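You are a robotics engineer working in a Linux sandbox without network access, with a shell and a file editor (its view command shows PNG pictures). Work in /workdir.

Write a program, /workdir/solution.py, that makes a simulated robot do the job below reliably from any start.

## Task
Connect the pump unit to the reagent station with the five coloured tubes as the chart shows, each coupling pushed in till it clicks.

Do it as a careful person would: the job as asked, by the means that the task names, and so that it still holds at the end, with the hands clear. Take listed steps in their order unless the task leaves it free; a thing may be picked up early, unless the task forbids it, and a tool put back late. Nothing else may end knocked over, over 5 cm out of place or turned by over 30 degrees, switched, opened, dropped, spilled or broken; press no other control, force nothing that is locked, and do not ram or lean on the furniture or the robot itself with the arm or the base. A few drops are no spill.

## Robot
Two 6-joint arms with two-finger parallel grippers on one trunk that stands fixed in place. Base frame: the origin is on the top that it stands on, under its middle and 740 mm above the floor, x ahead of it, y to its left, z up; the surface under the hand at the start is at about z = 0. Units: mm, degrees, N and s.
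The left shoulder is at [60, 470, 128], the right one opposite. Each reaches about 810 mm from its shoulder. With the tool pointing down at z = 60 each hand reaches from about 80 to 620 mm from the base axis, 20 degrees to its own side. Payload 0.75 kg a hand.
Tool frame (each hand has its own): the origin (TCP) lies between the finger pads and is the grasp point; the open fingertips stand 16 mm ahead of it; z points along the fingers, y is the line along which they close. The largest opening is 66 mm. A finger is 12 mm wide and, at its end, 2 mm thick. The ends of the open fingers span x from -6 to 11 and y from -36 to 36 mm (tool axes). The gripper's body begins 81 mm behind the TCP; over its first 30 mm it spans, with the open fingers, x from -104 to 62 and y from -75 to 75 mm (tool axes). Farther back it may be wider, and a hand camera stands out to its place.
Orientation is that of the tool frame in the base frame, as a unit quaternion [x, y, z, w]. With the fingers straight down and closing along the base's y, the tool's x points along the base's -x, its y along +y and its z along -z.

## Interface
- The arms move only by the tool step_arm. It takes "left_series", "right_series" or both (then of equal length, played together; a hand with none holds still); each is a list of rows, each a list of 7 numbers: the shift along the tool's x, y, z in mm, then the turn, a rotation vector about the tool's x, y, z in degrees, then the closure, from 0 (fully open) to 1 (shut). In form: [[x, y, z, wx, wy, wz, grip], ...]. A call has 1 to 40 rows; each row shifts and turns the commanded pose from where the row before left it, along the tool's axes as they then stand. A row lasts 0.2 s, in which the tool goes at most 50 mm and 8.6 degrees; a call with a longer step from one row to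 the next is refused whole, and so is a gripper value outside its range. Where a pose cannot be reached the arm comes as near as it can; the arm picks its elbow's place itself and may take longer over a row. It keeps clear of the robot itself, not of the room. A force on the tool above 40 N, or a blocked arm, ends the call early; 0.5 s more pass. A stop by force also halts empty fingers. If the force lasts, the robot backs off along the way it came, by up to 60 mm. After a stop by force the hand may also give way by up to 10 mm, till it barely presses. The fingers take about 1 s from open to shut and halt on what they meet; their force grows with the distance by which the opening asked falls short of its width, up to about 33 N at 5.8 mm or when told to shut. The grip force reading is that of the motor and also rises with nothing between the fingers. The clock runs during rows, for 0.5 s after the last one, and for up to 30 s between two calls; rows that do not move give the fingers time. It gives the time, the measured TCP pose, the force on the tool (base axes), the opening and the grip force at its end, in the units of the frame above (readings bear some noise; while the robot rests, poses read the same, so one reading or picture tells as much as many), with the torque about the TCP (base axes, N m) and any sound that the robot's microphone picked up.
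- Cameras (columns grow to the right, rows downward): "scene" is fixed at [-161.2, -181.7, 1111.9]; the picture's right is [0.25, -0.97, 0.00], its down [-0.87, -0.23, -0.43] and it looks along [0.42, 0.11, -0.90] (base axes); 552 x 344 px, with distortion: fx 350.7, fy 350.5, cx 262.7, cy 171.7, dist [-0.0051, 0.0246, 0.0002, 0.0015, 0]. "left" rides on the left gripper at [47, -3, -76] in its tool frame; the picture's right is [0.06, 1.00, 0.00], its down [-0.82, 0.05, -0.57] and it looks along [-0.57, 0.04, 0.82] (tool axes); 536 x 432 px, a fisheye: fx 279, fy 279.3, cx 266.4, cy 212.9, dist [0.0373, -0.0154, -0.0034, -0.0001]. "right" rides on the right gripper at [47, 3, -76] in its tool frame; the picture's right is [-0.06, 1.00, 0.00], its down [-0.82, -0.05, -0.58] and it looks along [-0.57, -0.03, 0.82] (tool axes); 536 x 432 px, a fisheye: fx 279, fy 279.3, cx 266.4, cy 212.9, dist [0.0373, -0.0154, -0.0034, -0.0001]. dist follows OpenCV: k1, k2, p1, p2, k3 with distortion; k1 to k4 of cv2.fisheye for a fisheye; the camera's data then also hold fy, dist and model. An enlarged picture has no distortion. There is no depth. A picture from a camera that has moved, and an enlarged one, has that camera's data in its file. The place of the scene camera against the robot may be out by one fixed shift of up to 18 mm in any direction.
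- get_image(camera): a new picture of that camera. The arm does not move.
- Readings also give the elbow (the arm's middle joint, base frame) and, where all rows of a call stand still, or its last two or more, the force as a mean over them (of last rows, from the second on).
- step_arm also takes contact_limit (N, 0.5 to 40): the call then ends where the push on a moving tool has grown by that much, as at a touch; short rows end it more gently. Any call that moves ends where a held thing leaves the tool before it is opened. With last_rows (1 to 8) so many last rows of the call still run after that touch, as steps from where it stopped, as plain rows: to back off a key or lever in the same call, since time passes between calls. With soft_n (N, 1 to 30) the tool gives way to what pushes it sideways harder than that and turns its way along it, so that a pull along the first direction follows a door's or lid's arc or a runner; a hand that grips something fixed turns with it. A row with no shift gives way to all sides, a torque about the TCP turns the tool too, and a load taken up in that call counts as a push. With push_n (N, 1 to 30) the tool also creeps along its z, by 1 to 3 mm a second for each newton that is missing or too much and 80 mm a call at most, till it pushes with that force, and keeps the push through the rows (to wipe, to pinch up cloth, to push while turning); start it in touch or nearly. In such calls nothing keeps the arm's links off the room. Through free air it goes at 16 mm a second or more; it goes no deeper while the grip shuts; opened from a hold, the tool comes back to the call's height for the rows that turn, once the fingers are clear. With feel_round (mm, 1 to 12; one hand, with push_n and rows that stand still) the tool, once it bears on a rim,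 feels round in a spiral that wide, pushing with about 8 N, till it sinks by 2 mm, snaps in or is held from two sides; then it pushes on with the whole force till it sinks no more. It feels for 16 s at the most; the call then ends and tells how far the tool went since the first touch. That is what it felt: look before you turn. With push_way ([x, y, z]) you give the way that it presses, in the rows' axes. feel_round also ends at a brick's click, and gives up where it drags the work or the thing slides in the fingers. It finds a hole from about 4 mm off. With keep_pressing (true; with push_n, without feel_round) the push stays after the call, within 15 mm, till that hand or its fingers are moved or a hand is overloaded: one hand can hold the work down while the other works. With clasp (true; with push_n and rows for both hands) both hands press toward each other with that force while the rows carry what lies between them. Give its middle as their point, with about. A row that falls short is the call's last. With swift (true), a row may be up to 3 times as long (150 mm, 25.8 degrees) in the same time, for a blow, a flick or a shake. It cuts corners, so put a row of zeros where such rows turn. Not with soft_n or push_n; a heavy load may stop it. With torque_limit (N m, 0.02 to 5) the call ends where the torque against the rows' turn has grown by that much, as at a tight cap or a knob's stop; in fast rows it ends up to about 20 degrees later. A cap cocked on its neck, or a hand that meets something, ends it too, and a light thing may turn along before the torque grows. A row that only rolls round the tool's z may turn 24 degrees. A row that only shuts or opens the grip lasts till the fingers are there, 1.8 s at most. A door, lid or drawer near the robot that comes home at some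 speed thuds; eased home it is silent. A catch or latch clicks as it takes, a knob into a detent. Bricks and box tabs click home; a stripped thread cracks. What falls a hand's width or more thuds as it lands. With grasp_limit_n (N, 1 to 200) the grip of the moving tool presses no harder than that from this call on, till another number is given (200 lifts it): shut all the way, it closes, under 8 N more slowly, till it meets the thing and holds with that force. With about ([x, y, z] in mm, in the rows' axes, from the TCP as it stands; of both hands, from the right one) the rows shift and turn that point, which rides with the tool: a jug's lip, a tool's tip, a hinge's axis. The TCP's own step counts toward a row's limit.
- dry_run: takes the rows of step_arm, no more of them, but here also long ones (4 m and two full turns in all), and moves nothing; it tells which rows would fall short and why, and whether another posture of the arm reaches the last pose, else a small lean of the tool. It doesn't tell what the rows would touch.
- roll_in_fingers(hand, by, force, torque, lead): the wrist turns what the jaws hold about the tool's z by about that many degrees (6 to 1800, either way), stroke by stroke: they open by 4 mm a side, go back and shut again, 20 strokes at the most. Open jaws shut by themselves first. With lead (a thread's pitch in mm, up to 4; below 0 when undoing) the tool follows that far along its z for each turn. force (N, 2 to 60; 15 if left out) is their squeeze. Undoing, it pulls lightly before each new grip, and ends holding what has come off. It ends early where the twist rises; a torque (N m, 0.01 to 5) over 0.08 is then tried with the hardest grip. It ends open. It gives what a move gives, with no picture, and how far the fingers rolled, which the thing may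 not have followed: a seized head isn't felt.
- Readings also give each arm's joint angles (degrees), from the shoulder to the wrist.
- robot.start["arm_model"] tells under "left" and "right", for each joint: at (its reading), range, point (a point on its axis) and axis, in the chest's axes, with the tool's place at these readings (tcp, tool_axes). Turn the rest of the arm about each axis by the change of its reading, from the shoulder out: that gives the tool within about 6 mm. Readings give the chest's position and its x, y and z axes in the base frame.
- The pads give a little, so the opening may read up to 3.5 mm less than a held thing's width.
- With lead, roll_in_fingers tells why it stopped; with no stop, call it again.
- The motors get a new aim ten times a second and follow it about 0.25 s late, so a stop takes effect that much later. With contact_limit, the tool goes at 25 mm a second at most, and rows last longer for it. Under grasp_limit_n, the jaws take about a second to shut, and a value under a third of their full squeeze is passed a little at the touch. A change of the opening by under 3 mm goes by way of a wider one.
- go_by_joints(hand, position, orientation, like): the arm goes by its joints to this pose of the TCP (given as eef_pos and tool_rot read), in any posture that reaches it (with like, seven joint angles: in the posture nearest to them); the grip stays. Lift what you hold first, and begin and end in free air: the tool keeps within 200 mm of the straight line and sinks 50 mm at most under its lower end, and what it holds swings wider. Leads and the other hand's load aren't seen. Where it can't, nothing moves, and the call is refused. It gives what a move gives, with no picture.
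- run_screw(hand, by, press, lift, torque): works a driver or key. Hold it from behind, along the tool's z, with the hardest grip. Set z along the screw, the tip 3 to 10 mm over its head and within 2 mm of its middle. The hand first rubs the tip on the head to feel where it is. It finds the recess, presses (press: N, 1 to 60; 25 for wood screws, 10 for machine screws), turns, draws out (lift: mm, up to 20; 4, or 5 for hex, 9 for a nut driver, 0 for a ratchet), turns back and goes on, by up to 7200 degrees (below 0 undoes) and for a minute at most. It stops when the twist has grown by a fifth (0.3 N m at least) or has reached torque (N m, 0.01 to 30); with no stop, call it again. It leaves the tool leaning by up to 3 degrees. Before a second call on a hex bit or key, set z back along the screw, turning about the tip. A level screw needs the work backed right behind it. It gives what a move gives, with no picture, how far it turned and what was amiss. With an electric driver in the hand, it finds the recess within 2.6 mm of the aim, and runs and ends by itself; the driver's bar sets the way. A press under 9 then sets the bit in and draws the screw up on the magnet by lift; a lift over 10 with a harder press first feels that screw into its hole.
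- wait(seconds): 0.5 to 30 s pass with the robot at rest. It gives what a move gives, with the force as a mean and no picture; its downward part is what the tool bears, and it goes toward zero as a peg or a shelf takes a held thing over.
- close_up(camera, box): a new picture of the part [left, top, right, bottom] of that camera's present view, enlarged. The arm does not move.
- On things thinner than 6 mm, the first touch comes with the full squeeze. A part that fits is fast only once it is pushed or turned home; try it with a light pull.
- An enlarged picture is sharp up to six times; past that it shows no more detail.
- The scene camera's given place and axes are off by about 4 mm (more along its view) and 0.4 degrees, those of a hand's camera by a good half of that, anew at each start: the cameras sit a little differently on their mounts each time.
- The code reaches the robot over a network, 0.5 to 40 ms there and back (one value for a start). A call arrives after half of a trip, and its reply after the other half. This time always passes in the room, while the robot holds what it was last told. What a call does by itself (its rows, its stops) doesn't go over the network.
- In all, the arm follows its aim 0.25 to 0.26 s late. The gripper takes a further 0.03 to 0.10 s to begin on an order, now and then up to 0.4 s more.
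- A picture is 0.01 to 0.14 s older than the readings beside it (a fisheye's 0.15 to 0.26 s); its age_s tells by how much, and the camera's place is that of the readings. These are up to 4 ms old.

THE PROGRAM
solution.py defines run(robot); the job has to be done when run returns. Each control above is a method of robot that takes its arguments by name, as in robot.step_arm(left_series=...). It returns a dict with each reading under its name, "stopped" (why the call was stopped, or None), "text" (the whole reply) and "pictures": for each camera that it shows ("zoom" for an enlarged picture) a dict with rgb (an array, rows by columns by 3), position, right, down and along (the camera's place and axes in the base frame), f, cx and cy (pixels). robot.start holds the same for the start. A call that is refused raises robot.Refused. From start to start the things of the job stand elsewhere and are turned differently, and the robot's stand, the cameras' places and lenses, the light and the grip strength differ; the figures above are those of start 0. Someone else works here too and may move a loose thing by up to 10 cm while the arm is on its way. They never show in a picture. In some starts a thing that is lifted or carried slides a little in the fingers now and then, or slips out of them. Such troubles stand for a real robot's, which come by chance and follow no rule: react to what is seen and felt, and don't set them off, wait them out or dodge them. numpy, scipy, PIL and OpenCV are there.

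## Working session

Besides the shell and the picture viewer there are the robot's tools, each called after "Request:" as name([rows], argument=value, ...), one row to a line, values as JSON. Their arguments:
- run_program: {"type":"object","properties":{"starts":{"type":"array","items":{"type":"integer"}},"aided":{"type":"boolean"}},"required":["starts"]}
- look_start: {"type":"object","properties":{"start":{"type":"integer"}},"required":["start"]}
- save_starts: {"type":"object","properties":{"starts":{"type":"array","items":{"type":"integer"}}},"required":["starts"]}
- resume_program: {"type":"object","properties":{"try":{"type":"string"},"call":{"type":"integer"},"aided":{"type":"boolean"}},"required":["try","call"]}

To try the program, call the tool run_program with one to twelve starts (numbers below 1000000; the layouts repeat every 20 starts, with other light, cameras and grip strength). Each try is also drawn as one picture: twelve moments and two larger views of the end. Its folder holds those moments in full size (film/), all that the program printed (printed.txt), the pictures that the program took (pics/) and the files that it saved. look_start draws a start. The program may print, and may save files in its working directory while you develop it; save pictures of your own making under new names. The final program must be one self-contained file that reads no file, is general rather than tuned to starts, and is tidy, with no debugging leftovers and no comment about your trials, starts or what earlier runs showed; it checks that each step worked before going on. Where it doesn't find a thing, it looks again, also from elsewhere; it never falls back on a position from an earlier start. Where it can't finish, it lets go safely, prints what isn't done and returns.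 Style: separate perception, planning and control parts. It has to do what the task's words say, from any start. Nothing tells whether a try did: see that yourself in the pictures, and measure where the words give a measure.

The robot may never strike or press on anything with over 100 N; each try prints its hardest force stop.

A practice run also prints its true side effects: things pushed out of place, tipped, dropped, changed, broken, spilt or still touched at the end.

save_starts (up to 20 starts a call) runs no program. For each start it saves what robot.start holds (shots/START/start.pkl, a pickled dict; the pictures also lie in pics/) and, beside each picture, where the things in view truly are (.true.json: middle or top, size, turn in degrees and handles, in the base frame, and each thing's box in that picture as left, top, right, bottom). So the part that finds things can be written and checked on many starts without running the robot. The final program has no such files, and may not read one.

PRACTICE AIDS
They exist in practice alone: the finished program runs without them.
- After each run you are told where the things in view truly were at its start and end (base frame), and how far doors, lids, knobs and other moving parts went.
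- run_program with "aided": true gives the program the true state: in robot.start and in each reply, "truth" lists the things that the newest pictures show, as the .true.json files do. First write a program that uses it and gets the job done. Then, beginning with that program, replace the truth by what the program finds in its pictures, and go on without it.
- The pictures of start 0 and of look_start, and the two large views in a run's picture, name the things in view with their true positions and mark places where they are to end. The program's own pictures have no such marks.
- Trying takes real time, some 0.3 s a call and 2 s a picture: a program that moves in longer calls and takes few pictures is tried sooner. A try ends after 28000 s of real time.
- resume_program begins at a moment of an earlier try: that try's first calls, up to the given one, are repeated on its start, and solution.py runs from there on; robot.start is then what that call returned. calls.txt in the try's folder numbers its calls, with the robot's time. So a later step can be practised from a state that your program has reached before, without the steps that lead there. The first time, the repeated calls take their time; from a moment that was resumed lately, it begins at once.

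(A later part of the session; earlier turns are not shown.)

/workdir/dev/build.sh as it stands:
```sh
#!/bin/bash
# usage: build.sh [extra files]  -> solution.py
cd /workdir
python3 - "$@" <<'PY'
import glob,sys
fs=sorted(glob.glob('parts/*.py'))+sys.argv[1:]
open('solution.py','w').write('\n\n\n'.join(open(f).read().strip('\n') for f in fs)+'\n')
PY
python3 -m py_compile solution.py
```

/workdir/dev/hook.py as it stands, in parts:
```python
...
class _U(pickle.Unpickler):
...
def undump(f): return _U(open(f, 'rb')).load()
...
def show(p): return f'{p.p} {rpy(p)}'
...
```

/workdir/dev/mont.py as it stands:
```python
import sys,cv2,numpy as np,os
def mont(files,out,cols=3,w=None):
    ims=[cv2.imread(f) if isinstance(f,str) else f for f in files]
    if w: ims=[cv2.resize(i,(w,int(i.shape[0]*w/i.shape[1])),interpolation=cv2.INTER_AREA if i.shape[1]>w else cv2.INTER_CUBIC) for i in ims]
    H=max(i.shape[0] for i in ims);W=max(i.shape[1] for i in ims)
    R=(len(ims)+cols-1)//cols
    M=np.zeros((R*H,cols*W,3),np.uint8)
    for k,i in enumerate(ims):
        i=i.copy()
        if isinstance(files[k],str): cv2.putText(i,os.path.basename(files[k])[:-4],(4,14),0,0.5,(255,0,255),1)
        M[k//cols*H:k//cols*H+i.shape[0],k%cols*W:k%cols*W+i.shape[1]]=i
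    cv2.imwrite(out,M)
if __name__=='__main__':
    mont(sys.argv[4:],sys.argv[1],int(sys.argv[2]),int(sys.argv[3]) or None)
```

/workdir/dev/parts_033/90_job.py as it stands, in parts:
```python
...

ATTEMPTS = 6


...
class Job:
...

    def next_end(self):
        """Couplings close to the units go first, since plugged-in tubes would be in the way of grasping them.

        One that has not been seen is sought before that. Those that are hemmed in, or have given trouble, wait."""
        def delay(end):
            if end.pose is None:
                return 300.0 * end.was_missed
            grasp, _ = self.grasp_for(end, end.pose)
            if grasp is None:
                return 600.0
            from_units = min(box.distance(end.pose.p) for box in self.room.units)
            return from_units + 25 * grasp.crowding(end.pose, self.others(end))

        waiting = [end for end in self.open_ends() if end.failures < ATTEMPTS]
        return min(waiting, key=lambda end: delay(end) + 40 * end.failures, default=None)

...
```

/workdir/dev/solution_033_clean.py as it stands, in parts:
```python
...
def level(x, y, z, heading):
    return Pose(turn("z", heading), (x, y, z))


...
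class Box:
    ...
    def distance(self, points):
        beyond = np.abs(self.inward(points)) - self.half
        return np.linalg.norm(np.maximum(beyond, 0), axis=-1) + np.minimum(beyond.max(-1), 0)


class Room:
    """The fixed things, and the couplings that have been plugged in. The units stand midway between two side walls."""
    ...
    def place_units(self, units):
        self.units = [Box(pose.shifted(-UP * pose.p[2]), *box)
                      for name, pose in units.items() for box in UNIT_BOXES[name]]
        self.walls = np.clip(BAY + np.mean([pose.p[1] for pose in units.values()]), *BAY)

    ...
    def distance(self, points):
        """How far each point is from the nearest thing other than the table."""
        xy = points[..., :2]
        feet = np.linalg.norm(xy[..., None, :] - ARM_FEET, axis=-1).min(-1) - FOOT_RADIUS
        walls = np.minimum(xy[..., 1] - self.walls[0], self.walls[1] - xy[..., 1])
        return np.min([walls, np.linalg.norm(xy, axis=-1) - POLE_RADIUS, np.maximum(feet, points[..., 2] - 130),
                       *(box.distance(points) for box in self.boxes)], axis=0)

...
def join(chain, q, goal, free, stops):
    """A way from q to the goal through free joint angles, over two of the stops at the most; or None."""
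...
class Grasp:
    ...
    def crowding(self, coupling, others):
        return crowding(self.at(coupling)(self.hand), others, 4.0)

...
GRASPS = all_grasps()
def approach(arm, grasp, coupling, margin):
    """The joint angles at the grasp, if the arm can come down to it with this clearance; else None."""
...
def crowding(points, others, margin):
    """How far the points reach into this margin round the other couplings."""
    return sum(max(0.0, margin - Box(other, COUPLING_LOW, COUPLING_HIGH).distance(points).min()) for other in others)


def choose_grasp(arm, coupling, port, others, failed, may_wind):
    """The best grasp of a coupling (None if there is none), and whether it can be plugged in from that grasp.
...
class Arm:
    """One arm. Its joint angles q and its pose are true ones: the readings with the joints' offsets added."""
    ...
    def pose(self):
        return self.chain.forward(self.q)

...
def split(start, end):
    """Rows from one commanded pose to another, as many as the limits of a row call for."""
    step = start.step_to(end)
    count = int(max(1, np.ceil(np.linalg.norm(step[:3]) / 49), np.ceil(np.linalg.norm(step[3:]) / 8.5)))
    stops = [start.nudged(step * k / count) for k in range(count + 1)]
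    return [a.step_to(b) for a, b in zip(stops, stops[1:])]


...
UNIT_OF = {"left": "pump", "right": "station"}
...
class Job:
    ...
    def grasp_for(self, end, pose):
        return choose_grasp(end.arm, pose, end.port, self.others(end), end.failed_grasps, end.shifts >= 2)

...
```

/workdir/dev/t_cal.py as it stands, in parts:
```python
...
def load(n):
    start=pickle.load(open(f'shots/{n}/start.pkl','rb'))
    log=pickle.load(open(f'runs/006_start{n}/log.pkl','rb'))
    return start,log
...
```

View /workdir/v/a.png

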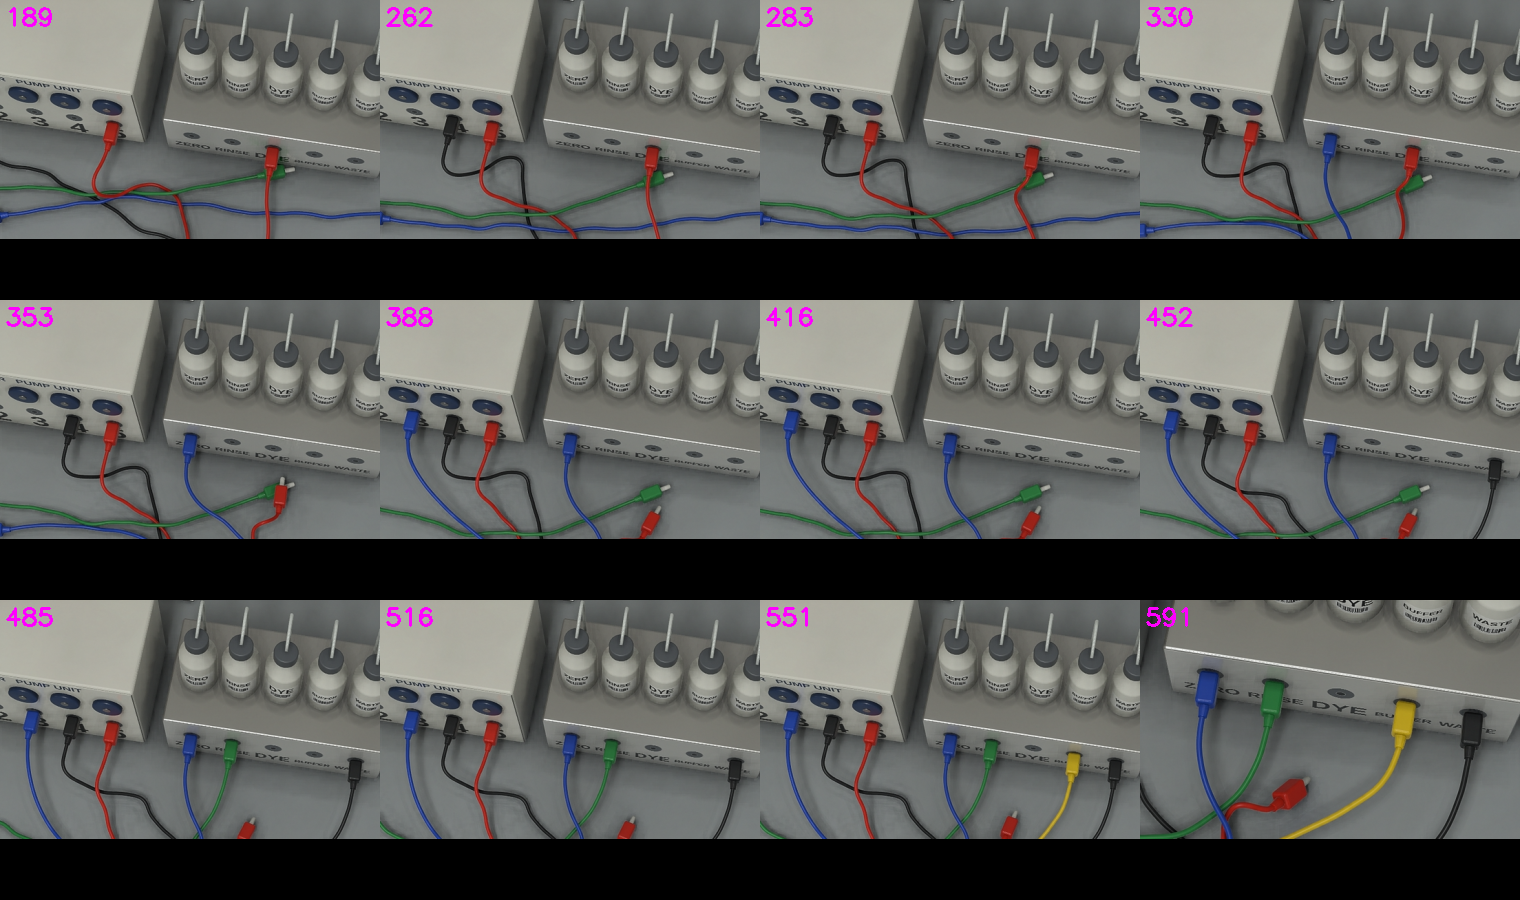

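```bash
cd /workdir && cat dev/P.py | head -40; ls shots | sort -n | tr '\n' ' '; ls shots/0 shots/0/pics; python3 -c "
import json;d=json.load(open('shots/0/pics/000_scene.true.json'));print(json.dumps(d)[:700])"; cat dev/hook.py | head -80; cat dev/main.py
```

```text
import glob,pickle,sys,json,time
for _f in sorted(glob.glob('/workdir/parts/*.py')): exec(compile(open(_f).read(),_f,'exec'))
np.set_printoptions(precision=2,suppress=True,linewidth=200)
sys.path.insert(0,'/workdir/dev')
from mont import mont
def loadview(f):
    c=json.load(open(f.replace('.png','.json'))); c['rgb']=cv2.imread(f)[:,:,::-1].copy(); return View(c)
def bgr(v): return v.rgb[:,:,::-1].copy()
def draw(im,v,pose,col=(0,255,255),k=1):
    for part in (BODY,RELIEF,NOSE):
        cv2.polylines(im,[(((hull_of(v,pose(part))+.5)*k-.5)*16).astype(np.int32)],True,col,1,cv2.LINE_AA,4)
def rpy(p): return Rotation.from_matrix(p.R).as_euler('ZYX',degrees=True)
exec(compile(open('/workdir/dev/hook.py').read(),'hook','exec'))
np.set_printoptions(precision=2,suppress=True,linewidth=200)
0 1 2 3 4 5 6 7 8 9 10 11 12 13 14 15 16 17 18 19 shots/0:
pics
start.pkl

shots/0/pics:
000_left.json
000_left.png
000_left.true.json
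000_right.json
000_right.png
000_right.true.json
000_scene.json
000_scene.png
000_scene.true.json
{"time_s": 0.0, "things": [{"name": "blue tube", "centre": [233.0, -37.0, 4.0], "corners": [[181.0, 217.0, 8.0], [181.0, 217.0, 8.0], [266.0, -297.0, 8.0], [266.0, -297.0, 8.0]], "top_z": 8.0, "box": [173, 194, 329, 214]}, {"name": "blue coupling", "centre": [172.0, 240.0, 8.0], "size": [16.0, 16.0, 52.0], "yaw": -78.0, "tilt": 90, "foot_top_z": [0.0, 16.0], "box": [158, 198, 174, 204]}, {"name": "blue coupling", "centre": [272.0, -320.0, 8.0], "size": [16.0, 16.0, 52.0], "yaw": -178.0, "tilt": 90, "foot_top_z": [0.0, 16.0], "box": [329, 210, 345, 216]}, {"name": "green tube", "centre": [236.0, 158.0, 5.0], "corners": [[177.0, 415.0, 8.0], [177.0, 415.0, 8.0], [293.0, -100.0, 9.0], [293.0, -
# ---- development hooks
import copy, pickle, os, time, json, io, base64, zlib
np.set_printoptions(precision=1, suppress=True, linewidth=200)
LOG = []
class Counted:
    def __init__(self, robot, calls=0): self.robot, self.calls, self.start, self.Refused = robot, calls, robot.start, robot.Refused
    def __getattr__(self, name):
        def call(**k):
            self.calls += 1; r = getattr(self.robot, name)(**k); self.last = r; return r
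        return call
class _P(pickle.Pickler):
    light = False
    def persistent_id(self, o):
        if isinstance(o, Counted): return 'ROBOT'
        if isinstance(o, type) and o.__module__ == Pose.__module__: return o.__name__
        if self.light and isinstance(o, np.ndarray) and o.dtype == np.uint8 and o.ndim == 3: return 'NONE'
class _U(pickle.Unpickler):
    robot = None
    def persistent_load(self, i): return self.robot if i == 'ROBOT' else None if i == 'NONE' else globals()[i]
def note(kind, **k): LOG.append(dict(kind=kind, **k))
def dump():
    with open('log.pkl', 'wb') as f: _P(f).dump(LOG)
def undump(f): return _U(open(f, 'rb')).load()
def checkpoint(robot, state, name='', quiet=False):
    with open(f'ck_{robot.calls}.pkl', 'wb') as f:
        p = _P(f); p.light = True; p.dump(state)
    if not quiet: print('checkpoint', robot.calls, name)
def restore(robot):
    Arm.adrift = False; End.shifts = 0; Arm.clicks = 0; End.was_missed = False; End.may_hang = False
    u = _U(io.BytesIO(zlib.decompress(base64.b64decode(STATE)))); u.robot = robot; robot.calls = STATE_CALL
    return u.load()
def truth_of(r):
    T = r.get('truth', []); return T['things'] if isinstance(T, dict) else T
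_look, _send, _olook = Arm.look, Arm.send, Overhead.look
def look(self, *a, **k):
    v = _look(self, *a, **k); note('view', arm=self.name, view=copy.copy(v), call=self.robot.calls, truth=truth_of(self.robot.last)); return v
def olook(self, *a, **k):
    v = _olook(self, *a, **k); note('view', arm=None, view=copy.copy(v), call=self.robot.calls, truth=truth_of(self.robot.last)); return v
def send(self, rows, **k):
    try: return _send(self, rows, **k)
    finally:
        r = getattr(self.robot, 'last', None)
        if r and 't' in r: note('send', arm=self.name, rows=len(rows), command=self.command, pose=self.pose, read=self.read, angles=self.angles, t=r['t'],
         text=extra(r), stopped=r.get('stopped'), force=np.array(r[self.name + '_wrist_force']), torque=np.array(r[self.name + '_wrist_torque']), opening=self.opening, closure=self.closure, call=self.robot.calls, sag=self.trim)
Arm.look, Arm.send, Overhead.look = look, send, olook
_ph, _pu, _ho, _rp, _near, _inf = push_home, pick_up, hover_over, refit_port, CouplingFinder.near, CouplingFinder.in_fingers
def push_home(arm, port, held):
    note('push', port=port, held=held); r = _ph(arm, port, held); note('pushed', ok=r[0]); return r
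def hover_over(arm, colour, coupling, *a):
    note('pick', arm=arm.name, colour=colour, pose=coupling, call=arm.robot.calls)
    p, g, d = _ho(arm, colour, coupling, *a); note('chosen', grasp=(g.pitch, g.roll, int(g.flipped), g.opening, int(g.along)) if g else (0, 0, 0, 0, -99), direct=d, pose=p); return p, g, d
def pick_up(arm, *a):
    r = _pu(arm, *a); note('picked', width=arm.opening); return r
def refit_port(*a):
    p = _rp(*a); note('ring' if p else 'noring', pose=p, args=a[1:]); return p
def near(self, guess, allowed):
    p = _near(self, guess, allowed); note('fit' if p else 'nofit', pose=p, args=(self.colour, [guess], (12,))); return p
def in_fingers(self, guess):
    p = _inf(self, guess); note('fit' if p else 'nofit', pose=p, args=(self.colour, [guess], (5,))); return p
CouplingFinder.near, CouplingFinder.in_fingers = near, in_fingers
View.__getstate__ = lambda self: {k: v for k, v in self.__dict__.items() if k != 'paint'}
def rpy(p): return Rotation.from_matrix(p.R).as_euler('ZYX', degrees=True)
def show(p): return f'{p.p} {rpy(p)}'
def extra(r):
    return ' | '.join(l for l in r['text'].split('\n') if l.strip() and not l.startswith(('t:', 'left_', 'right_', 'chest', 'head pan', 'left joints allow', 'right joints allow')))

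def run(robot):
    robot = Counted(robot)
    try:
        if 'STATE' in globals(): job = restore(robot)
        else:
            job = Job(robot); job.prepare(); note('job', units=job.units, offsets=[a.offsets for a in job.arms], camera=[a.camera for a in job.arms], ends=[(e.colour, e.arm.name, e.port, e.pose) for e in job.ends])
        for k in range(globals().get('STEPS', 99)):
            checkpoint(robot, job, quiet=True)
            if not job.step(): break
        print('open:', [str(e) for e in job.open_ends()])
    finally:
        dump()
```

```bash
cd /workdir && cat > dev/t50.py <<'E'
exec(open('/workdir/dev/P.py').read())
import re
class R:
    Refused=Exception
ends_true={}
for k in range(20):
    st=pickle.load(open(f'shots/{k}/start.pkl','rb')); r=R(); r.start=st
    T=json.load(open(f'shots/{k}/pics/000_scene.true.json'))['things']
    # unit places from an earlier dev run of that layout
    units=None
    for d in sorted(glob.glob('runs/0[23]*_start*'),reverse=True):
        if int(d.split('start')[1])%20==k and os.path.exists(d+'/log.pkl') and int(d[5:8]) in (25,28,31,23):
            try: j=[e for e in undump(d+'/log.pkl') if e['kind']=='job']
            except Exception as ex: continue
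            if j: units=j[0]['units']; ends=j[0]['ends']; break
    if units is None: print(k,'no units'); continue
    room=Room(); room.place_units(units); arms={n:Arm(r,n,room) for n in UNIT_OF}
    cs=[]
    for t in T:
        if t['name'].endswith('coupling'):
            col=t['name'].split()[0]; tube=[u for u in T if u['name']==col+' tube'][0]
            c=np.array(t['centre']); e=min(map(np.array,tube['corners']),key=lambda p:np.linalg.norm(p-c))
            cs.append((col,level(*c,np.degrees(np.arctan2(*(c-e)[1::-1])))))
    out=[]
    for col,p in cs:
        name='left' if p.p[1]>0 else 'right'
        port=[e[2] for e in ends if e[0]==col and e[1]==name][0]
        others=[q for _,q in cs if q is not p]
        g,direct=choose_grasp(arms[name],p,port,others,[],False)
        fu=min(b.distance(p.p) for b in room.units)
        if g is None or fu<45: out.append(f"{col}/{name[0]} {p.p[:2]} h{p.heading:.0f} d{fu:.0f} "+('NONE' if g is None else f"g({g.pitch},{g.roll},{g.along:.0f}) cr{g.crowding(p,others):.0f}"))
    print(k,'face',units['pump'].p[:2].round(),'; '.join(out))
E
python3 dev/t50.py
```

```text
0 face [313. 208.] green/r [ 298. -123.] h-78 d12 g(15,20,-21) cr0; red/l [295. 363.] h88 d21 g(-15,-20,-1) cr8; red/r [ 270. -212.] h-88 d39 g(0,10,-1) cr0
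1 face [458. 155.] 
2 face [309. 110.] red/l [266. 185.] h88 d43 g(15,-30,-1) cr0
3 face [465. 165.] blue/r [ 435. -196.] h-73 d31 g(30,20,-1) cr0; red/l [445. 217.] h90 d19 g(0,-38,-21) cr0
4 face [360. 113.] red/r [ 325. -367.] h-90 d39 g(-15,0,-1) cr0
5 face [407. 113.] red/r [ 400. -321.] h-78 d14 g(15,20,-21) cr0; black/l [388. 143.] h90 d19 g(0,-38,-21) cr0
6 face [362. 160.] blue/r [ 331. -190.] h-88 d33 g(15,20,-1) cr0; red/l [333. 312.] h83 d30 g(-15,-20,-1) cr0
7 face [359. 109.] red/r [ 346. -267.] h-78 d11 g(30,30,-21) cr0; black/l [342. 227.] h88 d17 g(0,-38,-21) cr0; black/r [ 317. -345.] h-83 d39 g(30,20,-1) cr0
8 face [359. 117.] red/l [337. 190.] h88 d20 g(15,-38,-21) cr0
9 face [307. 109.] red/r [ 265. -218.] h-75 d41 g(15,10,-1) cr0
10 face [410. 167.] red/l [373. 248.] h80 d37 g(15,-30,-1) cr0
11 face [357. 162.] red/r [ 332. -286.] h-85 d24 g(0,20,-1) cr0
12 face [355. 109.] red/l [311. 221.] h83 d44 g(15,-30,-1) cr0; black/l [336. 149.] h78 d19 g(30,-38,-21) cr0
13 face [459. 162.] 
14 face [358. 110.] red/l [327. 250.] h85 d32 g(-15,-30,-1) cr0
15 face [458. 112.] red/r [ 418. -306.] h-92 d42 g(30,20,-1) cr0; black/l [446. 156.] h85 d12 g(0,-38,-21) cr0
16 face [362. 110.] 
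17 face [355. 112.] red/r [ 323. -384.] h-76 d43 g(30,20,-1) cr0; black/r [ 337. -273.] h-83 d18 g(15,20,-21) cr0
18 face [411. 110.] red/r [ 371. -271.] h-88 d41 g(30,20,-1) cr0; black/l [388. 150.] h75 d23 g(30,-30,-21) cr0
19 face [365. 110.] blue/l [337. 138.] h88 d28 g(15,-38,-21) cr0
```

```bash
cd /workdir && echo "STEPS = 0" > dev/steps0.py && dev/build.sh dev/hook.py dev/steps0.py dev/main.py && cat dev/state.sh
```

```text
#!/bin/bash
# usage: state.sh run_folder call -> dev/state.py
python3 - "$1" "$2" <<'PY'
import sys,base64,zlib
b=open(f'{sys.argv[1]}/ck_{sys.argv[2]}.pkl','rb').read()
open('/workdir/dev/state.py','w').write(f'STATE_CALL = {sys.argv[2]}\nSTATE = {base64.b64encode(zlib.compress(b))!r}\n')
PY
```

Request:
run_program(starts=[180])

```text
start 180: the program ran to its end; ended at 129 s after 39 calls; force stops 0; side effects: none; picture: runs/034_start180/film.png
truly, at the start (base frame, mm): blue tube middle [233.0, -37.0, 4.0]; blue coupling middle [172.0, 240.0, 8.0], turned -78.0 degrees; blue coupling middle [272.0, -320.0, 8.0], turned -178.0 degrees; green tube middle [236.0, 158.0, 5.0]; green coupling middle [173.0, 439.0, 8.0], turned -76.0 degrees; green coupling middle [298.0, -123.0, 8.0], turned -77.0 degrees; red tube middle [280.0, 75.0, 3.0]; red coupling middle [295.0, 363.0, 8.0], turned 17.0 degrees; red coupling middle [270.0, -212.0, 8.0], turned 11.0 degrees; yellow tube middle [95.0, 64.0, 3.0]; yellow coupling middle [89.0, 352.0, 8.0], turned -63.0 degrees; yellow coupling middle [102.0, -224.0, 8.0], turned -106.0 degrees; black tube middle [208.0, 77.0, 3.0]; black coupling middle [269.0, 358.0, 8.0], turned 51.0 degrees; black coupling middle [154.0, -205.0, 8.0], turned -77.0 degrees
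truly, at the end (base frame, mm): blue tube middle [233.0, -37.0, 4.0]; blue coupling middle [172.0, 240.0, 8.0], turned -78.0 degrees; blue coupling middle [272.0, -320.0, 8.0], turned -178.0 degrees; green tube middle [236.0, 158.0, 5.0]; green coupling middle [173.0, 439.0, 8.0], turned -76.0 degrees; green coupling middle [298.0, -123.0, 8.0], turned -77.0 degrees; red tube middle [280.0, 75.0, 3.0]; red coupling middle [295.0, 363.0, 8.0], turned 17.0 degrees; red coupling middle [270.0, -212.0, 8.0], turned 11.0 degrees; yellow tube middle [95.0, 64.0, 3.0]; yellow coupling middle [89.0, 352.0, 8.0], turned -63.0 degrees; yellow coupling middle [102.0, -224.0, 8.0], turned -106.0 degrees; black tube middle [208.0, 77.0, 3.0]; black coupling middle [269.0, 358.0, 8.0], turned 51.0 degrees; black coupling middle [154.0, -205.0, 8.0], turned -77.0 degrees
open: ['the green coupling for the pump', 'the green coupling for the station', 'the yellow coupling for the pump', 'the yellow coupling for the station', 'the blue coupling for the pump', 'the blue coupling for the station', 'the black coupling for the pump', 'the black coupling for the station', 'the red coupling for the pump', 'the red coupling for the station']
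```

```bash
cd /workdir && cat > dev/t51.py <<'E'
exec(open('/workdir/dev/P.py').read())
u=_U(open('runs/034_start180/ck_39.pkl','rb')); job=u.load()
print({k:show(v) for k,v in job.units.items()})
for e in job.ends:
    if e.pose is None: print(e,'None'); continue
    g,d=job.grasp_for(e,e.pose)
    print(e,e.pose.p,round(e.pose.heading),'d',round(min(b.distance(e.pose.p) for b in job.room.units)), g and (g.pitch,g.roll,g.flipped,g.opening,g.along,round(g.crowding(e.pose,job.others(e)),1)))
e=job.ends[1]
for m in (-1,-2,-3,-4,-6):
    print(m,[(g.pitch,g.roll,int(g.flipped),g.opening,g.along) for g in GRASPS if approach(e.arm,g,e.pose,m) is not None][:6])
E
python3 dev/t51.py
```

```text
Traceback (most recent call last):
  File "/workdir/dev/t51.py", line 2, in <module>
    u=_U(open('runs/034_start180/ck_39.pkl','rb')); job=u.load()
         ~~~~^^^^^^^^^^^^^^^^^^^^^^^^^^^^^^^^^^^^
FileNotFoundError: [Errno 2] No such file or directory: 'runs/034_start180/ck_39.pkl'
```

```bash
cd /workdir && cat > dev/t51.py <<'E'
exec(open('/workdir/dev/P.py').read())
j=[e for e in undump('runs/034_start180/log.pkl') if e['kind']=='job'][0]
class R: Refused=Exception
r=R(); r.start=pickle.load(open('shots/0/start.pkl','rb'))
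room=Room(); room.place_units(j['units']); arms={n:Arm(r,n,room) for n in UNIT_OF}
print({k:show(v) for k,v in j['units'].items()})
for col,name,port,p in j['ends']:
    if p is None: print(col,name,'None'); continue
    others=[e[3] for e in j['ends'] if e[3] is not p and e[3] is not None]
    g,d=choose_grasp(arms[name],p,port,others,[],False)
    print(col,name,p.p,round(p.heading),'d',round(min(b.distance(p.p) for b in room.units)), g and (g.pitch,g.roll,g.flipped,g.opening,g.along,round(g.crowding(p,others),1)))
col,name,port,p=j['ends'][1]
for m in (-1,-2,-3,-4,-6):
    print(m,[(g.pitch,g.roll,int(g.flipped),g.opening,g.along) for g in GRASPS if approach(arms[name],g,p,m) is not None][:6])
E
python3 dev/t51.py
```

```text
{'pump': '[312.4  207.63  62.07] [-0.44  0.    0.  ]', 'station': '[ 308.57 -112.48   62.49] [-0.71  0.    0.  ]'}
green left [177.52 441.02   8.  ] 100 d 162 (38, 10, False, 25, -1.0, 0.0)
green right [ 297.81 -124.69    8.  ] -77 d 11 (30, 30, True, 15, -21.0, 0.0)
yellow left [ 91.62 354.25   8.  ] 90 d 222 (38, 10, False, 25, -1.0, 0.0)
yellow right [  97.77 -224.02    8.  ] -89 d 209 (38, -10, False, 25, -1.0, 0.0)
blue left [175.13 239.75   8.  ] 113 d 138 (38, 0, True, 25, -1.0, 0.0)
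blue right [ 269.13 -323.72    8.  ] -76 d 74 (0, 0, False, 25, -1.0, 0.0)
black left [273.8  357.55   8.  ] 80 d 40 (-15, -20, False, 25, -1.0, np.float64(0.3))
black right [ 151.44 -205.29    8.  ] -98 d 156 (38, -10, False, 25, -1.0, 0.0)
red left [300.43 362.65   8.  ] 87 d 16 (-15, -10, False, 25, -1.0, np.float64(6.4))
red right [ 268.07 -214.22    8.  ] -89 d 39 (0, 10, False, 25, -1.0, 0.0)
-1 [(30, 20, 0, 15, -21.0), (30, 20, 0, 20, -21.0), (15, 20, 0, 20, -21.0), (15, 20, 0, 15, -21.0), (30, 20, 1, 20, -21.0), (30, 20, 1, 15, -21.0)]
-2 [(30, 20, 0, 15, -21.0), (30, 20, 0, 20, -21.0), (15, 20, 0, 20, -21.0), (15, 20, 0, 15, -21.0), (30, 20, 1, 20, -21.0), (30, 20, 1, 15, -21.0)]
-3 [(15, 30, 1, 25, -1.0), (30, 20, 0, 15, -21.0), (30, 20, 0, 20, -21.0), (15, 20, 0, 20, -21.0), (15, 20, 0, 15, -21.0), (30, 20, 1, 20, -21.0)]
-4 [(30, 20, 0, 25, -1.0), (15, 20, 0, 25, -1.0), (15, 30, 1, 25, -1.0), (0, 30, 1, 25, -1.0), (30, 20, 0, 15, -21.0), (30, 20, 0, 20, -21.0)]
-6 [(30, 20, 0, 25, -1.0), (15, 20, 0, 25, -1.0), (30, 20, 1, 25, -1.0), (15, 30, 1, 25, -1.0), (0, 30, 1, 25, -1.0), (30, 20, 0, 15, -21.0)]
```

```bash
cd /workdir && cat > dev/m2.py <<'E'
import cv2,numpy as np,sys,glob
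d=sys.argv[1]+'/pics/'; cols=int(sys.argv[2]); w=int(sys.argv[3]); h=int(w*.8); ims=[]
for n in sys.argv[4].split(','):
    flip=n.endswith('f'); n=int(n.rstrip('f'))
    im=cv2.imread(glob.glob(d+'%03d_*.png'%n)[0]); k=min(w/im.shape[1],h/im.shape[0])
    im=cv2.resize(im,None,fx=k,fy=k,interpolation=cv2.INTER_AREA)
    if flip: im=im[::-1,::-1]
    c=np.zeros((h,w,3),np.uint8); c[:im.shape[0],:im.shape[1]]=im
    cv2.putText(c,str(n),(5,25),0,0.8,(255,0,255),2); ims.append(c)
while len(ims)%cols: ims.append(np.zeros((h,w,3),np.uint8))
cv2.imwrite('/workdir/v/a.png',np.vstack([np.hstack(ims[i:i+cols]) for i in range(0,len(ims),cols)]))
E
python3 dev/m2.py runs/033_start180 4 360 51,53,69,265,267,334,336,391,393,416,419,455
```

```text
(no output)
```

View /workdir/v/a.png

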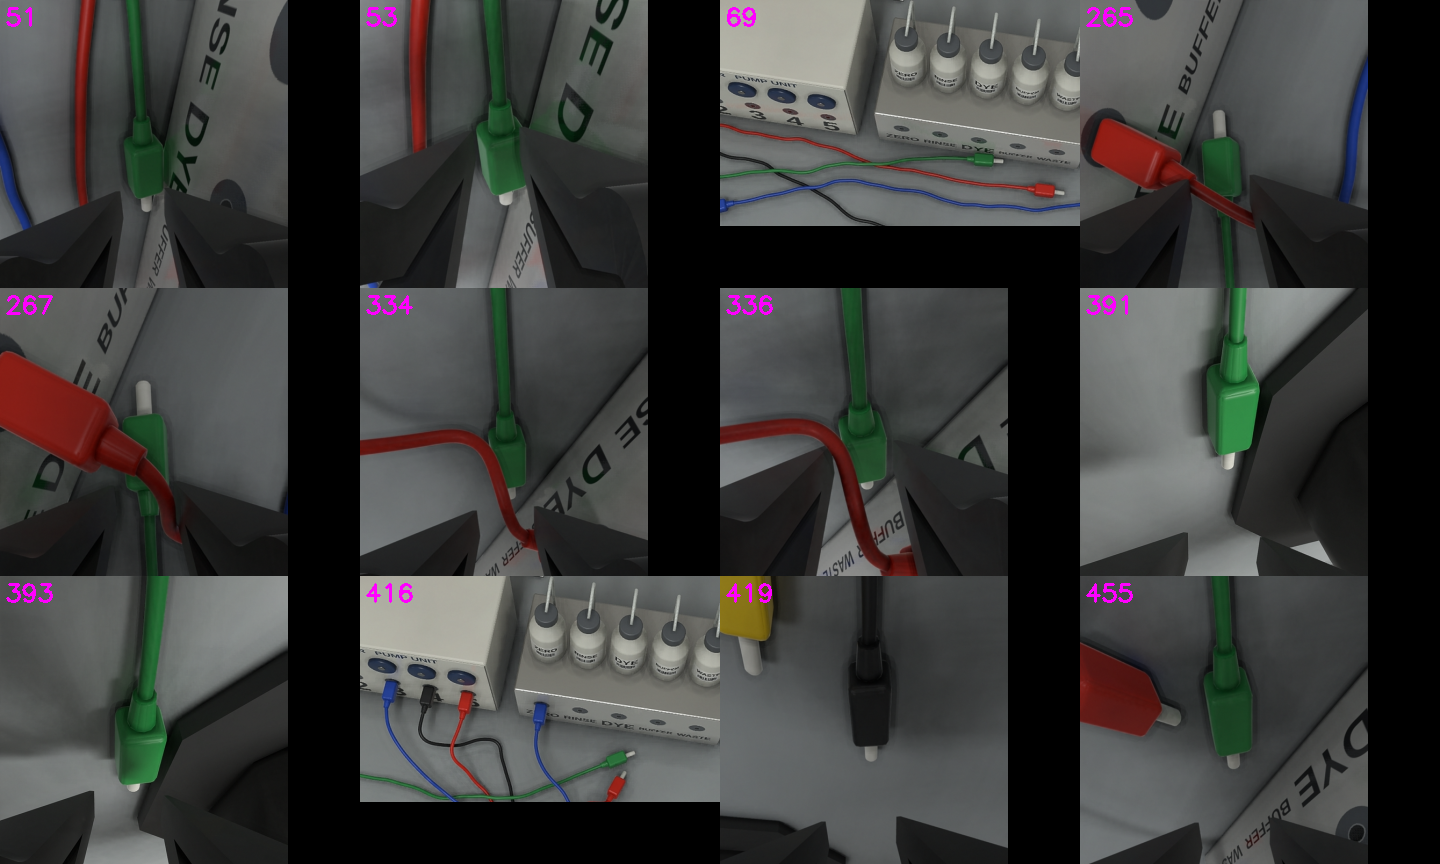

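```bash
cd /workdir && cat > dev/t52.py <<'E'
exec(open('/workdir/dev/P.py').read())
import collections
tot=collections.Counter()
for d in sorted(glob.glob('runs/02[58]_start*')+glob.glob('runs/031_start*')):
    try: L=undump(d+'/log.pkl')
    except Exception as ex: continue
    ev=[e for e in L if e['kind'] in('pick','chosen','picked')]
    for i,e in enumerate(ev):
        if e['kind']=='chosen':
            ok=i+1<len(ev) and ev[i+1]['kind']=='picked'
            tot[e['grasp'][4],ok]+=1
            if e['grasp'][4]==-21: print(d[5:],ev[i-1]['colour'],e['pose'].p[:2].round(),e['grasp'],'ok' if ok else 'FAIL')
print(tot)
E
python3 dev/t52.py
```

```text
025_start120 green [ 299. -123.] (30, 30, 1, 15, -21) ok
025_start120 red [297. 314.] (15, -38, 1, 15, -21) FAIL
025_start120 red [297. 313.] (15, -38, 1, 15, -21) FAIL
025_start120 red [302. 319.] (30, -38, 1, 15, -21) ok
025_start125 red [ 402. -316.] (15, 38, 1, 15, -21) ok
025_start125 black [399. 151.] (15, -38, 1, 15, -21) ok
025_start127 red [ 345. -268.] (15, 20, 0, 15, -21) FAIL
025_start127 black [342. 226.] (0, -38, 1, 15, -21) ok
025_start127 red [ 345. -265.] (15, 20, 1, 15, -21) ok
025_start127 black [ 346. -370.] (15, 20, 0, 20, -21) FAIL
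025_start127 black [ 352. -368.] (30, 20, 1, 15, -21) ok
025_start128 red [333. 194.] (15, -38, 1, 15, -21) FAIL
025_start128 red [340. 195.] (0, -38, 1, 15, -21) ok
025_start132 black [335. 145.] (30, -38, 1, 15, -21) ok
025_start138 black [391. 147.] (30, -38, 1, 15, -21) ok
025_start138 blue [388. 209.] (30, -30, 0, 15, -21) ok
028_start140 green [ 298. -125.] (15, 20, 0, 15, -21) ok
028_start140 red [298. 315.] (15, -38, 1, 15, -21) ok
028_start143 red [447. 220.] (0, -38, 1, 15, -21) ok
028_start145 red [ 403. -317.] (15, 30, 0, 15, -21) ok
028_start145 black [385. 144.] (0, -38, 1, 15, -21) ok
028_start147 red [ 344. -269.] (15, 20, 0, 15, -21) FAIL
028_start147 black [343. 225.] (0, -38, 1, 15, -21) ok
028_start148 red [332. 196.] (15, -38, 1, 15, -21) ok
028_start155 black [444. 156.] (0, -38, 1, 15, -21) ok
031_start160 green [ 298. -125.] (15, 20, 0, 15, -21) ok
031_start160 red [298. 316.] (15, -38, 1, 15, -21) ok
031_start164 red [340. 198.] (30, -30, 1, 15, -21) ok
031_start165 red [ 401. -320.] (15, 20, 0, 15, -21) FAIL
031_start165 black [385. 144.] (0, -38, 1, 15, -21) ok
031_start165 red [ 397. -312.] (30, 30, 1, 15, -21) ok
031_start168 red [334. 194.] (15, -38, 1, 15, -21) ok
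031_start172 black [335. 146.] (30, -38, 1, 15, -21) ok
031_start175 black [444. 156.] (0, -38, 1, 15, -21) ok
031_start176 red [346. 167.] (30, -30, 1, 15, -21) ok
031_start179 blue [343. 134.] (15, -38, 1, 15, -21) ok
Counter({(-1, True): 465, (-21, True): 29, (-1, False): 15, (-21, False): 7})
```

```bash
cd /workdir && python3 - <<'E'
p='parts/90_job.py'; s=open(p).read()
old=s[s.index('    def next_end(self):'):s.index('        waiting = [end')]
new='''    def from_units(self, pose):
        return min(box.distance(pose.p) for box in self.room.units)

    def would_overhang(self, end):
        """Whether an end, once plugged in, would hang over a loose coupling that lies closer to the units than it."""
        below = [pose for pose in self.others(end) if np.linalg.norm((pose.p - end.port(HANGING_TUBE))[:2]) < 60]
        return any(self.from_units(pose) < self.from_units(end.pose) for pose in below)

    def next_end(self):
        """Couplings close to the units go first, since plugged-in tubes would be in the way of grasping them.

        One that has not been seen is sought before that. Those that are hemmed in, or have given trouble, wait."""
        def delay(end):
            if end.pose is None:
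                return 300.0 * end.was_missed
            grasp, _ = self.grasp_for(end, end.pose)
            if grasp is None:
                return 600.0
            crowded = grasp.crowding(end.pose, self.others(end))
            return self.from_units(end.pose) + 25 * crowded + 250 * self.would_overhang(end)

'''
s=s.replace(old,new).replace('ATTEMPTS = 6\n','ATTEMPTS = 8\nHANGING_TUBE = (-40.0, 0.0, 0.0)\n')
open(p,'w').write(s)
E
diff parts/90_job.py dev/parts_033/90_job.py; dev/build.sh dev/hook.py dev/main.py
```

```text
3,4c3
< ATTEMPTS = 8
< HANGING_TUBE = (-40.0, 0.0, 0.0)
---
> ATTEMPTS = 6
84,91d82
<     def from_units(self, pose):
<         return min(box.distance(pose.p) for box in self.room.units)
< 
<     def would_overhang(self, end):
<         """Whether an end, once plugged in, would hang over a loose coupling that lies closer to the units than it."""
<         below = [pose for pose in self.others(end) if np.linalg.norm((pose.p - end.port(HANGING_TUBE))[:2]) < 60]
<         return any(self.from_units(pose) < self.from_units(end.pose) for pose in below)
< 
102,103c93,94
<             crowded = grasp.crowding(end.pose, self.others(end))
<             return self.from_units(end.pose) + 25 * crowded + 250 * self.would_overhang(end)
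---
>             from_units = min(box.distance(end.pose.p) for box in self.room.units)
>             return from_units + 25 * grasp.crowding(end.pose, self.others(end))
```

Request:
run_program(starts=[180,200,207,205])

```text
start 180: the program ran to its end; ended at 733 s after 484 calls; force stops 1, the hardest at 45 N; side effects: none; picture: runs/035_start180/film.png
truly, at the start (base frame, mm): blue tube middle [233.0, -37.0, 4.0]; blue coupling middle [172.0, 240.0, 8.0], turned -78.0 degrees; blue coupling middle [272.0, -320.0, 8.0], turned -178.0 degrees; green tube middle [236.0, 158.0, 5.0]; green coupling middle [173.0, 439.0, 8.0], turned -76.0 degrees; green coupling middle [298.0, -123.0, 8.0], turned -77.0 degrees; red tube middle [280.0, 75.0, 3.0]; red coupling middle [295.0, 363.0, 8.0], turned 17.0 degrees; red coupling middle [270.0, -212.0, 8.0], turned 11.0 degrees; yellow tube middle [95.0, 64.0, 3.0]; yellow coupling middle [89.0, 352.0, 8.0], turned -63.0 degrees; yellow coupling middle [102.0, -224.0, 8.0], turned -106.0 degrees; black tube middle [208.0, 77.0, 3.0]; black coupling middle [269.0, 358.0, 8.0], turned 51.0 degrees; black coupling middle [154.0, -205.0, 8.0], turned -77.0 degrees
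truly, at the end (base frame, mm): blue tube middle [179.0, 56.0, 30.0]; blue coupling middle [298.0, 210.0, 60.0], turned -90.0 degrees; blue coupling middle [298.0, -2.0, 60.0], turned 24.0 degrees; green tube middle [191.0, 134.0, 34.0]; green coupling middle [298.0, 318.0, 60.0], turned -15.0 degrees; green coupling middle [298.0, -56.0, 60.0], turned -179.0 degrees; red tube middle [159.0, 20.0, 26.0]; red coupling middle [298.0, 102.0, 60.0], turned -63.0 degrees; red coupling middle [298.0, -110.0, 60.0], turned 139.0 degrees; yellow tube middle [196.0, 53.0, 43.0]; yellow coupling middle [298.0, 264.0, 60.0], turned -102.0 degrees; yellow coupling middle [297.0, -164.0, 60.0], turned 36.0 degrees; black tube middle [192.0, -26.0, 27.0]; black coupling middle [298.0, 156.0, 60.0], turned -101.0 degrees; black coupling middle [298.0, -218.0, 60.0], turned 52.0 degrees
Trouble with the green coupling for the station: it slipped out
Trouble with the black coupling for the pump: stopped in row 5 (left hand): the force on the tool passed its limit at 45 N (the readings are from after the stop); the commanded pose is now the measured one
open: []

start 200: the program ran to its end; ended at 609 s after 448 calls; force stops 0; side effects: none; picture: runs/035_start200/film.png
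truly, at the start (base frame, mm): blue tube middle [233.0, -37.0, 4.0]; blue coupling middle [172.0, 240.0, 8.0], turned -78.0 degrees; blue coupling middle [272.0, -320.0, 8.0], turned -178.0 degrees; green tube middle [236.0, 158.0, 5.0]; green coupling middle [173.0, 439.0, 8.0], turned -76.0 degrees; green coupling middle [298.0, -123.0, 8.0], turned -77.0 degrees; red tube middle [280.0, 75.0, 3.0]; red coupling middle [295.0, 363.0, 8.0], turned 17.0 degrees; red coupling middle [270.0, -212.0, 8.0], turned 11.0 degrees; yellow tube middle [95.0, 64.0, 3.0]; yellow coupling middle [89.0, 352.0, 8.0], turned -63.0 degrees; yellow coupling middle [102.0, -224.0, 8.0], turned -106.0 degrees; black tube middle [208.0, 77.0, 3.0]; black coupling middle [269.0, 358.0, 8.0], turned 51.0 degrees; black coupling middle [154.0, -205.0, 8.0], turned -77.0 degrees
truly, at the end (base frame, mm): blue tube middle [184.0, 48.0, 32.0]; blue coupling middle [298.0, 210.0, 60.0], turned -90.0 degrees; blue coupling middle [298.0, -2.0, 60.0], turned 30.0 degrees; green tube middle [192.0, 134.0, 36.0]; green coupling middle [297.0, 318.0, 60.0], turned 51.0 degrees; green coupling middle [298.0, -56.0, 60.0], turned -170.0 degrees; red tube middle [157.0, 8.0, 26.0]; red coupling middle [298.0, 102.0, 60.0], turned -71.0 degrees; red coupling middle [298.0, -110.0, 60.0], turned -160.0 degrees; yellow tube middle [195.0, 50.0, 44.0]; yellow coupling middle [298.0, 264.0, 60.0], turned -97.0 degrees; yellow coupling middle [298.0, -164.0, 60.0], turned -100.0 degrees; black tube middle [183.0, -26.0, 26.0]; black coupling middle [298.0, 156.0, 60.0], turned 56.0 degrees; black coupling middle [298.0, -218.0, 60.0], turned -117.0 degrees
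open: []

start 207: the program ran to its end; ended at 822 s after 553 calls; force stops 0; side effects: none; picture: runs/035_start207/film.png
truly, at the start (base frame, mm): blue tube middle [241.0, 41.0, 3.0]; blue coupling middle [212.0, 327.0, 8.0], turned -84.0 degrees; blue coupling middle [270.0, -246.0, 8.0], turned -92.0 degrees; green tube middle [162.0, 22.0, 3.0]; green coupling middle [161.0, 310.0, 8.0], turned -62.0 degrees; green coupling middle [162.0, -266.0, 8.0], turned -69.0 degrees; red tube middle [307.0, 17.0, 7.0]; red coupling middle [323.0, 303.0, 8.0], turned 172.0 degrees; red coupling middle [346.0, -267.0, 8.0], turned 10.0 degrees; yellow tube middle [77.0, 24.0, 3.0]; yellow coupling middle [101.0, 311.0, 8.0], turned -69.0 degrees; yellow coupling middle [53.0, -263.0, 8.0], turned -112.0 degrees; black tube middle [323.0, -59.0, 3.0]; black coupling middle [342.0, 227.0, 8.0], turned 33.0 degrees; black coupling middle [317.0, -345.0, 8.0], turned -121.0 degrees
truly, at the end (base frame, mm): blue tube middle [219.0, -27.0, 24.0]; blue coupling middle [348.0, 110.0, 60.0], turned 11.0 degrees; blue coupling middle [348.0, -102.0, 60.0], turned 106.0 degrees; green tube middle [237.0, 16.0, 33.0]; green coupling middle [348.0, 218.0, 60.0], turned -63.0 degrees; green coupling middle [348.0, -156.0, 60.0], turned -138.0 degrees; red tube middle [289.0, -98.0, 33.0]; red coupling middle [348.0, 2.0, 60.0], turned 90.0 degrees; red coupling middle [348.0, -210.0, 60.0], turned 130.0 degrees; yellow tube middle [265.0, -59.0, 42.0]; yellow coupling middle [348.0, 164.0, 60.0], turned -82.0 degrees; yellow coupling middle [347.0, -264.0, 60.0], turned 146.0 degrees; black tube middle [287.0, -159.0, 56.0]; black coupling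 middle [348.0, 55.0, 60.0], turned -63.0 degrees; black coupling middle [347.0, -318.0, 60.0], turned 88.0 degrees
Trouble with the red coupling for the station: stopped in row 3 (right hand): the held thing left the tool; the commanded pose is now the measured one
Trouble with the black coupling for the station: it is not to be seen where it lay
Trouble with the red coupling for the pump: it is no longer where the fingers are coming down
open: []

start 205: the program ran to its end; ended at 624 s after 439 calls; force stops 0; side effects: none; picture: runs/035_start205/film.png
truly, at the start (base frame, mm): blue tube middle [318.0, 64.0, 3.0]; blue coupling middle [325.0, 352.0, 8.0], turned -91.0 degrees; blue coupling middle [311.0, -224.0, 8.0], turned -99.0 degrees; green tube middle [156.0, 71.0, 3.0]; green coupling middle [99.0, 352.0, 8.0], turned -83.0 degrees; green coupling middle [232.0, -205.0, 8.0], turned 4.0 degrees; red tube middle [360.0, -36.0, 4.0]; red coupling middle [337.0, 251.0, 8.0], turned 77.0 degrees; red coupling middle [400.0, -321.0, 9.0], turned -79.0 degrees; yellow tube middle [195.0, -50.0, 4.0]; yellow coupling middle [180.0, 235.0, 8.0], turned -178.0 degrees; yellow coupling middle [176.0, -336.0, 8.0], turned 119.0 degrees; black tube middle [383.0, -144.0, 3.0]; black coupling middle [388.0, 143.0, 8.0], turned -76.0 degrees; black coupling middle [353.0, -430.0, 8.0], turned -40.0 degrees
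truly, at the end (base frame, mm): blue tube middle [257.0, -2.0, 27.0]; blue coupling middle [398.0, 110.0, 60.0], turned -24.0 degrees; blue coupling middle [398.0, -102.0, 60.0], turned -106.0 degrees; green tube middle [289.0, 15.0, 28.0]; green coupling middle [398.0, 218.0, 60.0], turned -96.0 degrees; green coupling middle [398.0, -156.0, 60.0], turned 177.0 degrees; red tube middle [269.0, -62.0, 28.0]; red coupling middle [398.0, 2.0, 60.0], turned -76.0 degrees; red coupling middle [397.0, -210.0, 60.0], turned 174.0 degrees; yellow tube middle [298.0, -50.0, 44.0]; yellow coupling middle [398.0, 164.0, 60.0], turned 80.0 degrees; yellow coupling middle [398.0, -264.0, 60.0], turned -66.0 degrees; black tube middle [285.0, -133.0, 26.0]; black coupling middle [398.0, 56.0, 60.0], turned 8.0 degrees; black coupling middle [398.0, -318.0, 60.0], turned 78.0 degrees
open: []
```

```bash
cd /workdir && python3 dev/story.py runs/035_start180 | cut -c1-210 | head -40; cat dev/t28.py
```

```text
#39 r green [298 -125 -77] -> [297 -124 10 / -78 0 1] (15, 20, 0, 15, -21) shift
#59 r green [300 -124 -80] -> [299 -120 11 / -80 0 4] (30, 30, 1, 15, -21) shift w3.6
#74 r green [210 -165 -60] -> [212 -172 10 / -59 2 1] (38, 0, 0, 25, -1) D w15.0 | *12.5 ok
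#105 r red [268 -215 -90] -> [266 -213 8 / -90 -1 2] (0, 10, 0, 25, -1) shift w15.0
#118 r red [217 -212 -45] -> [216 -222 9 / -59 -1 0] (38, 0, 0, 25, -1) D w14.8 | *13.5 ok
#150 l red [297 318 81] -> [297 313 9 / 82 -1 -7] (15, -38, 1, 15, -21) shift w8.1
#165 l red [223 297 62] -> [217 305 11 / 58 11 -1] (38, 0, 0, 25, -1) D w14.9 | *13.8 ok
#196 l black [273 358 80] -> [270 352 8 / 78 7 -3] (-15, -10, 0, 25, -1) shift w14.9 !208 stopped in row 5 (left hand): the force on the tool passed its limit at 45 N (th
#219 r blue [270 -326 -77] -> [267 -323 8 / -77 -1 1] (0, 0, 0, 25, -1) shift w15.0
#232 r blue [227 -322 -77] -> [224 -326 9 / -78 0 0] (38, 0, 0, 25, -1) D w15.2 | *13.2 ok
#266 l black [252 373 77] -> [252 370 6 / 78 -2 -3] (38, -10, 0, 25, -1) D w14.9 | *13.0 ok
#301 l green [197 374 60] -> [197 369 9 / 60 -0 -0] (38, 0, 0, 25, -1) D w15.1 | *13.3 ok
#332 l blue [106 254 134] -> [105 249 12 / 137 -8 3] (38, 0, 1, 25, -1) shift w15.1
#345 l blue [210 205 7] nofit@347 -> [191 258 11 / 52 0 4] (38, 0, 0, 25, -1) D w15.1 | *12.7 ok
#381 r black [123 -297 -98] -> [123 -296 6 / -97 -1 -1] (38, -10, 0, 25, -1) D w15.0 | *14.2 ok
#415 r yellow [98 -223 -86] -> [99 -221 9 / -85 0 1] (38, -10, 0, 25, -1) D w15.1 | *17.9 ok
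#450 l yellow [83 299 88] -> [84 295 9 / 88 0 -0] (38, 10, 0, 25, -1) D w15.2 | *13.0 ok
# sends in a range
exec(open('/workdir/dev/P.py').read())
np.set_printoptions(precision=0,suppress=True,linewidth=250)
L=undump('runs/'+sys.argv[1]+'/log.pkl'); lo,hi=int(sys.argv[2]),int(sys.argv[3])
for e in L:
    if e['kind']=='send' and lo<=e['call']<=hi: print(e['call'],e['arm'][0],e['rows'],e['pose'].p,e['command'].p-e['read'].p,e['angles'],'F',e['force'],'w',e['opening'],e['text'][:330] if 'stops so' not in e['text'][:10] else '')
```

```bash
cd /workdir && python3 dev/t28.py 035_start180 194 212 | cut -c1-420; python3 dev/t28.py 035_start200 150 215 | grep -n "w 14\|w 15" | head -0; python3 dev/story.py runs/035_start200 | cut -c1-150 | grep black
```

```text
197 l 13 [251. 370.  72.] [ 1. -2.  1.] [ 15. -33. 155.  20.  40.  76.] F [1. 2. 2.] w 24.9 
199 l 4 [266. 364.  36.] [ 7. -1.  5.] [  9. -14. 150.  32.  42.  59.] F [-3. -1. -0.] w 24.9 
201 l 3 [266. 359.  38.] [ 7. -5.  8.] [ 18. -16. 149.  17.  38.  82.] F [-0.  3. -3.] w 24.9 
202 l 5 [271. 358.  21.] [-1. -3.  1.] [ 18. -12. 150.  20.  33.  79.] F [-0.  4.  4.] w 24.9 
203 l 2 [271. 358.  21.] [ 0. -3.  3.] [ 18. -12. 150.  20.  33.  78.] F [ 4.  1. -2.] w 24.9 
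204 l 2 [271. 358.  21.] [-0. -3.  3.] [ 18. -12. 150.  20.  33.  78.] F [ 3.  1. -1.] w 24.9 
205 l 3 [270. 359.  21.] [ 1. -3.  4.] [ 18. -12. 150.  20.  33.  78.] F [ 3.  1. -1.] w 15.4 
206 l 3 [269. 359.  21.] [ 1. -4.  4.] [ 18. -12. 150.  20.  33.  78.] F [2. 2. 0.] w 14.9 
207 l 5 [260. 359.  74.] [ 6. -5.  9.] [ 19. -24. 146.  13.  48.  88.] F [ 1.  3. -5.] w 14.9 
208 l 8 [251. 363.  75.] [0. 0. 0.] [ 17. -25. 147.  15.  50.  80.] F [-4.  1.  1.] w 14.9 
210 l 12 [248. 372.  33.] [1. 1. 0.] [ 15. -19. 153.  20.  40.  71.] F [ 1. -1.  2.] w 14.9 
211 l 3 [248. 373.  32.] [ 1. -0.  1.] [ 15. -19. 153.  20.  40.  71.] F [ 2. -0.  0.] w 32.2 
212 l 4 [246. 380.  87.] [5. 0. 7.] [ 13. -29. 147.  15.  55.  76.] F [-1. -1. -4.] w 32.2 
#184 l black [273 359 80] -> [270 352 5 / 80 -1 -1] (-15, -20, 0, 25, -1) shift w15.3
#200 l black [213 272 60] -> [216 285 7 / 71 1 89] (38, 0, 0, 25, -1) D w14.7 | *14.5 ok
#319 r black [140 -296 -72] -> [142 -295 5 / -72 -2 1] (38, 0, 0, 25, -1) D w14.9 | *13.3 ok
```

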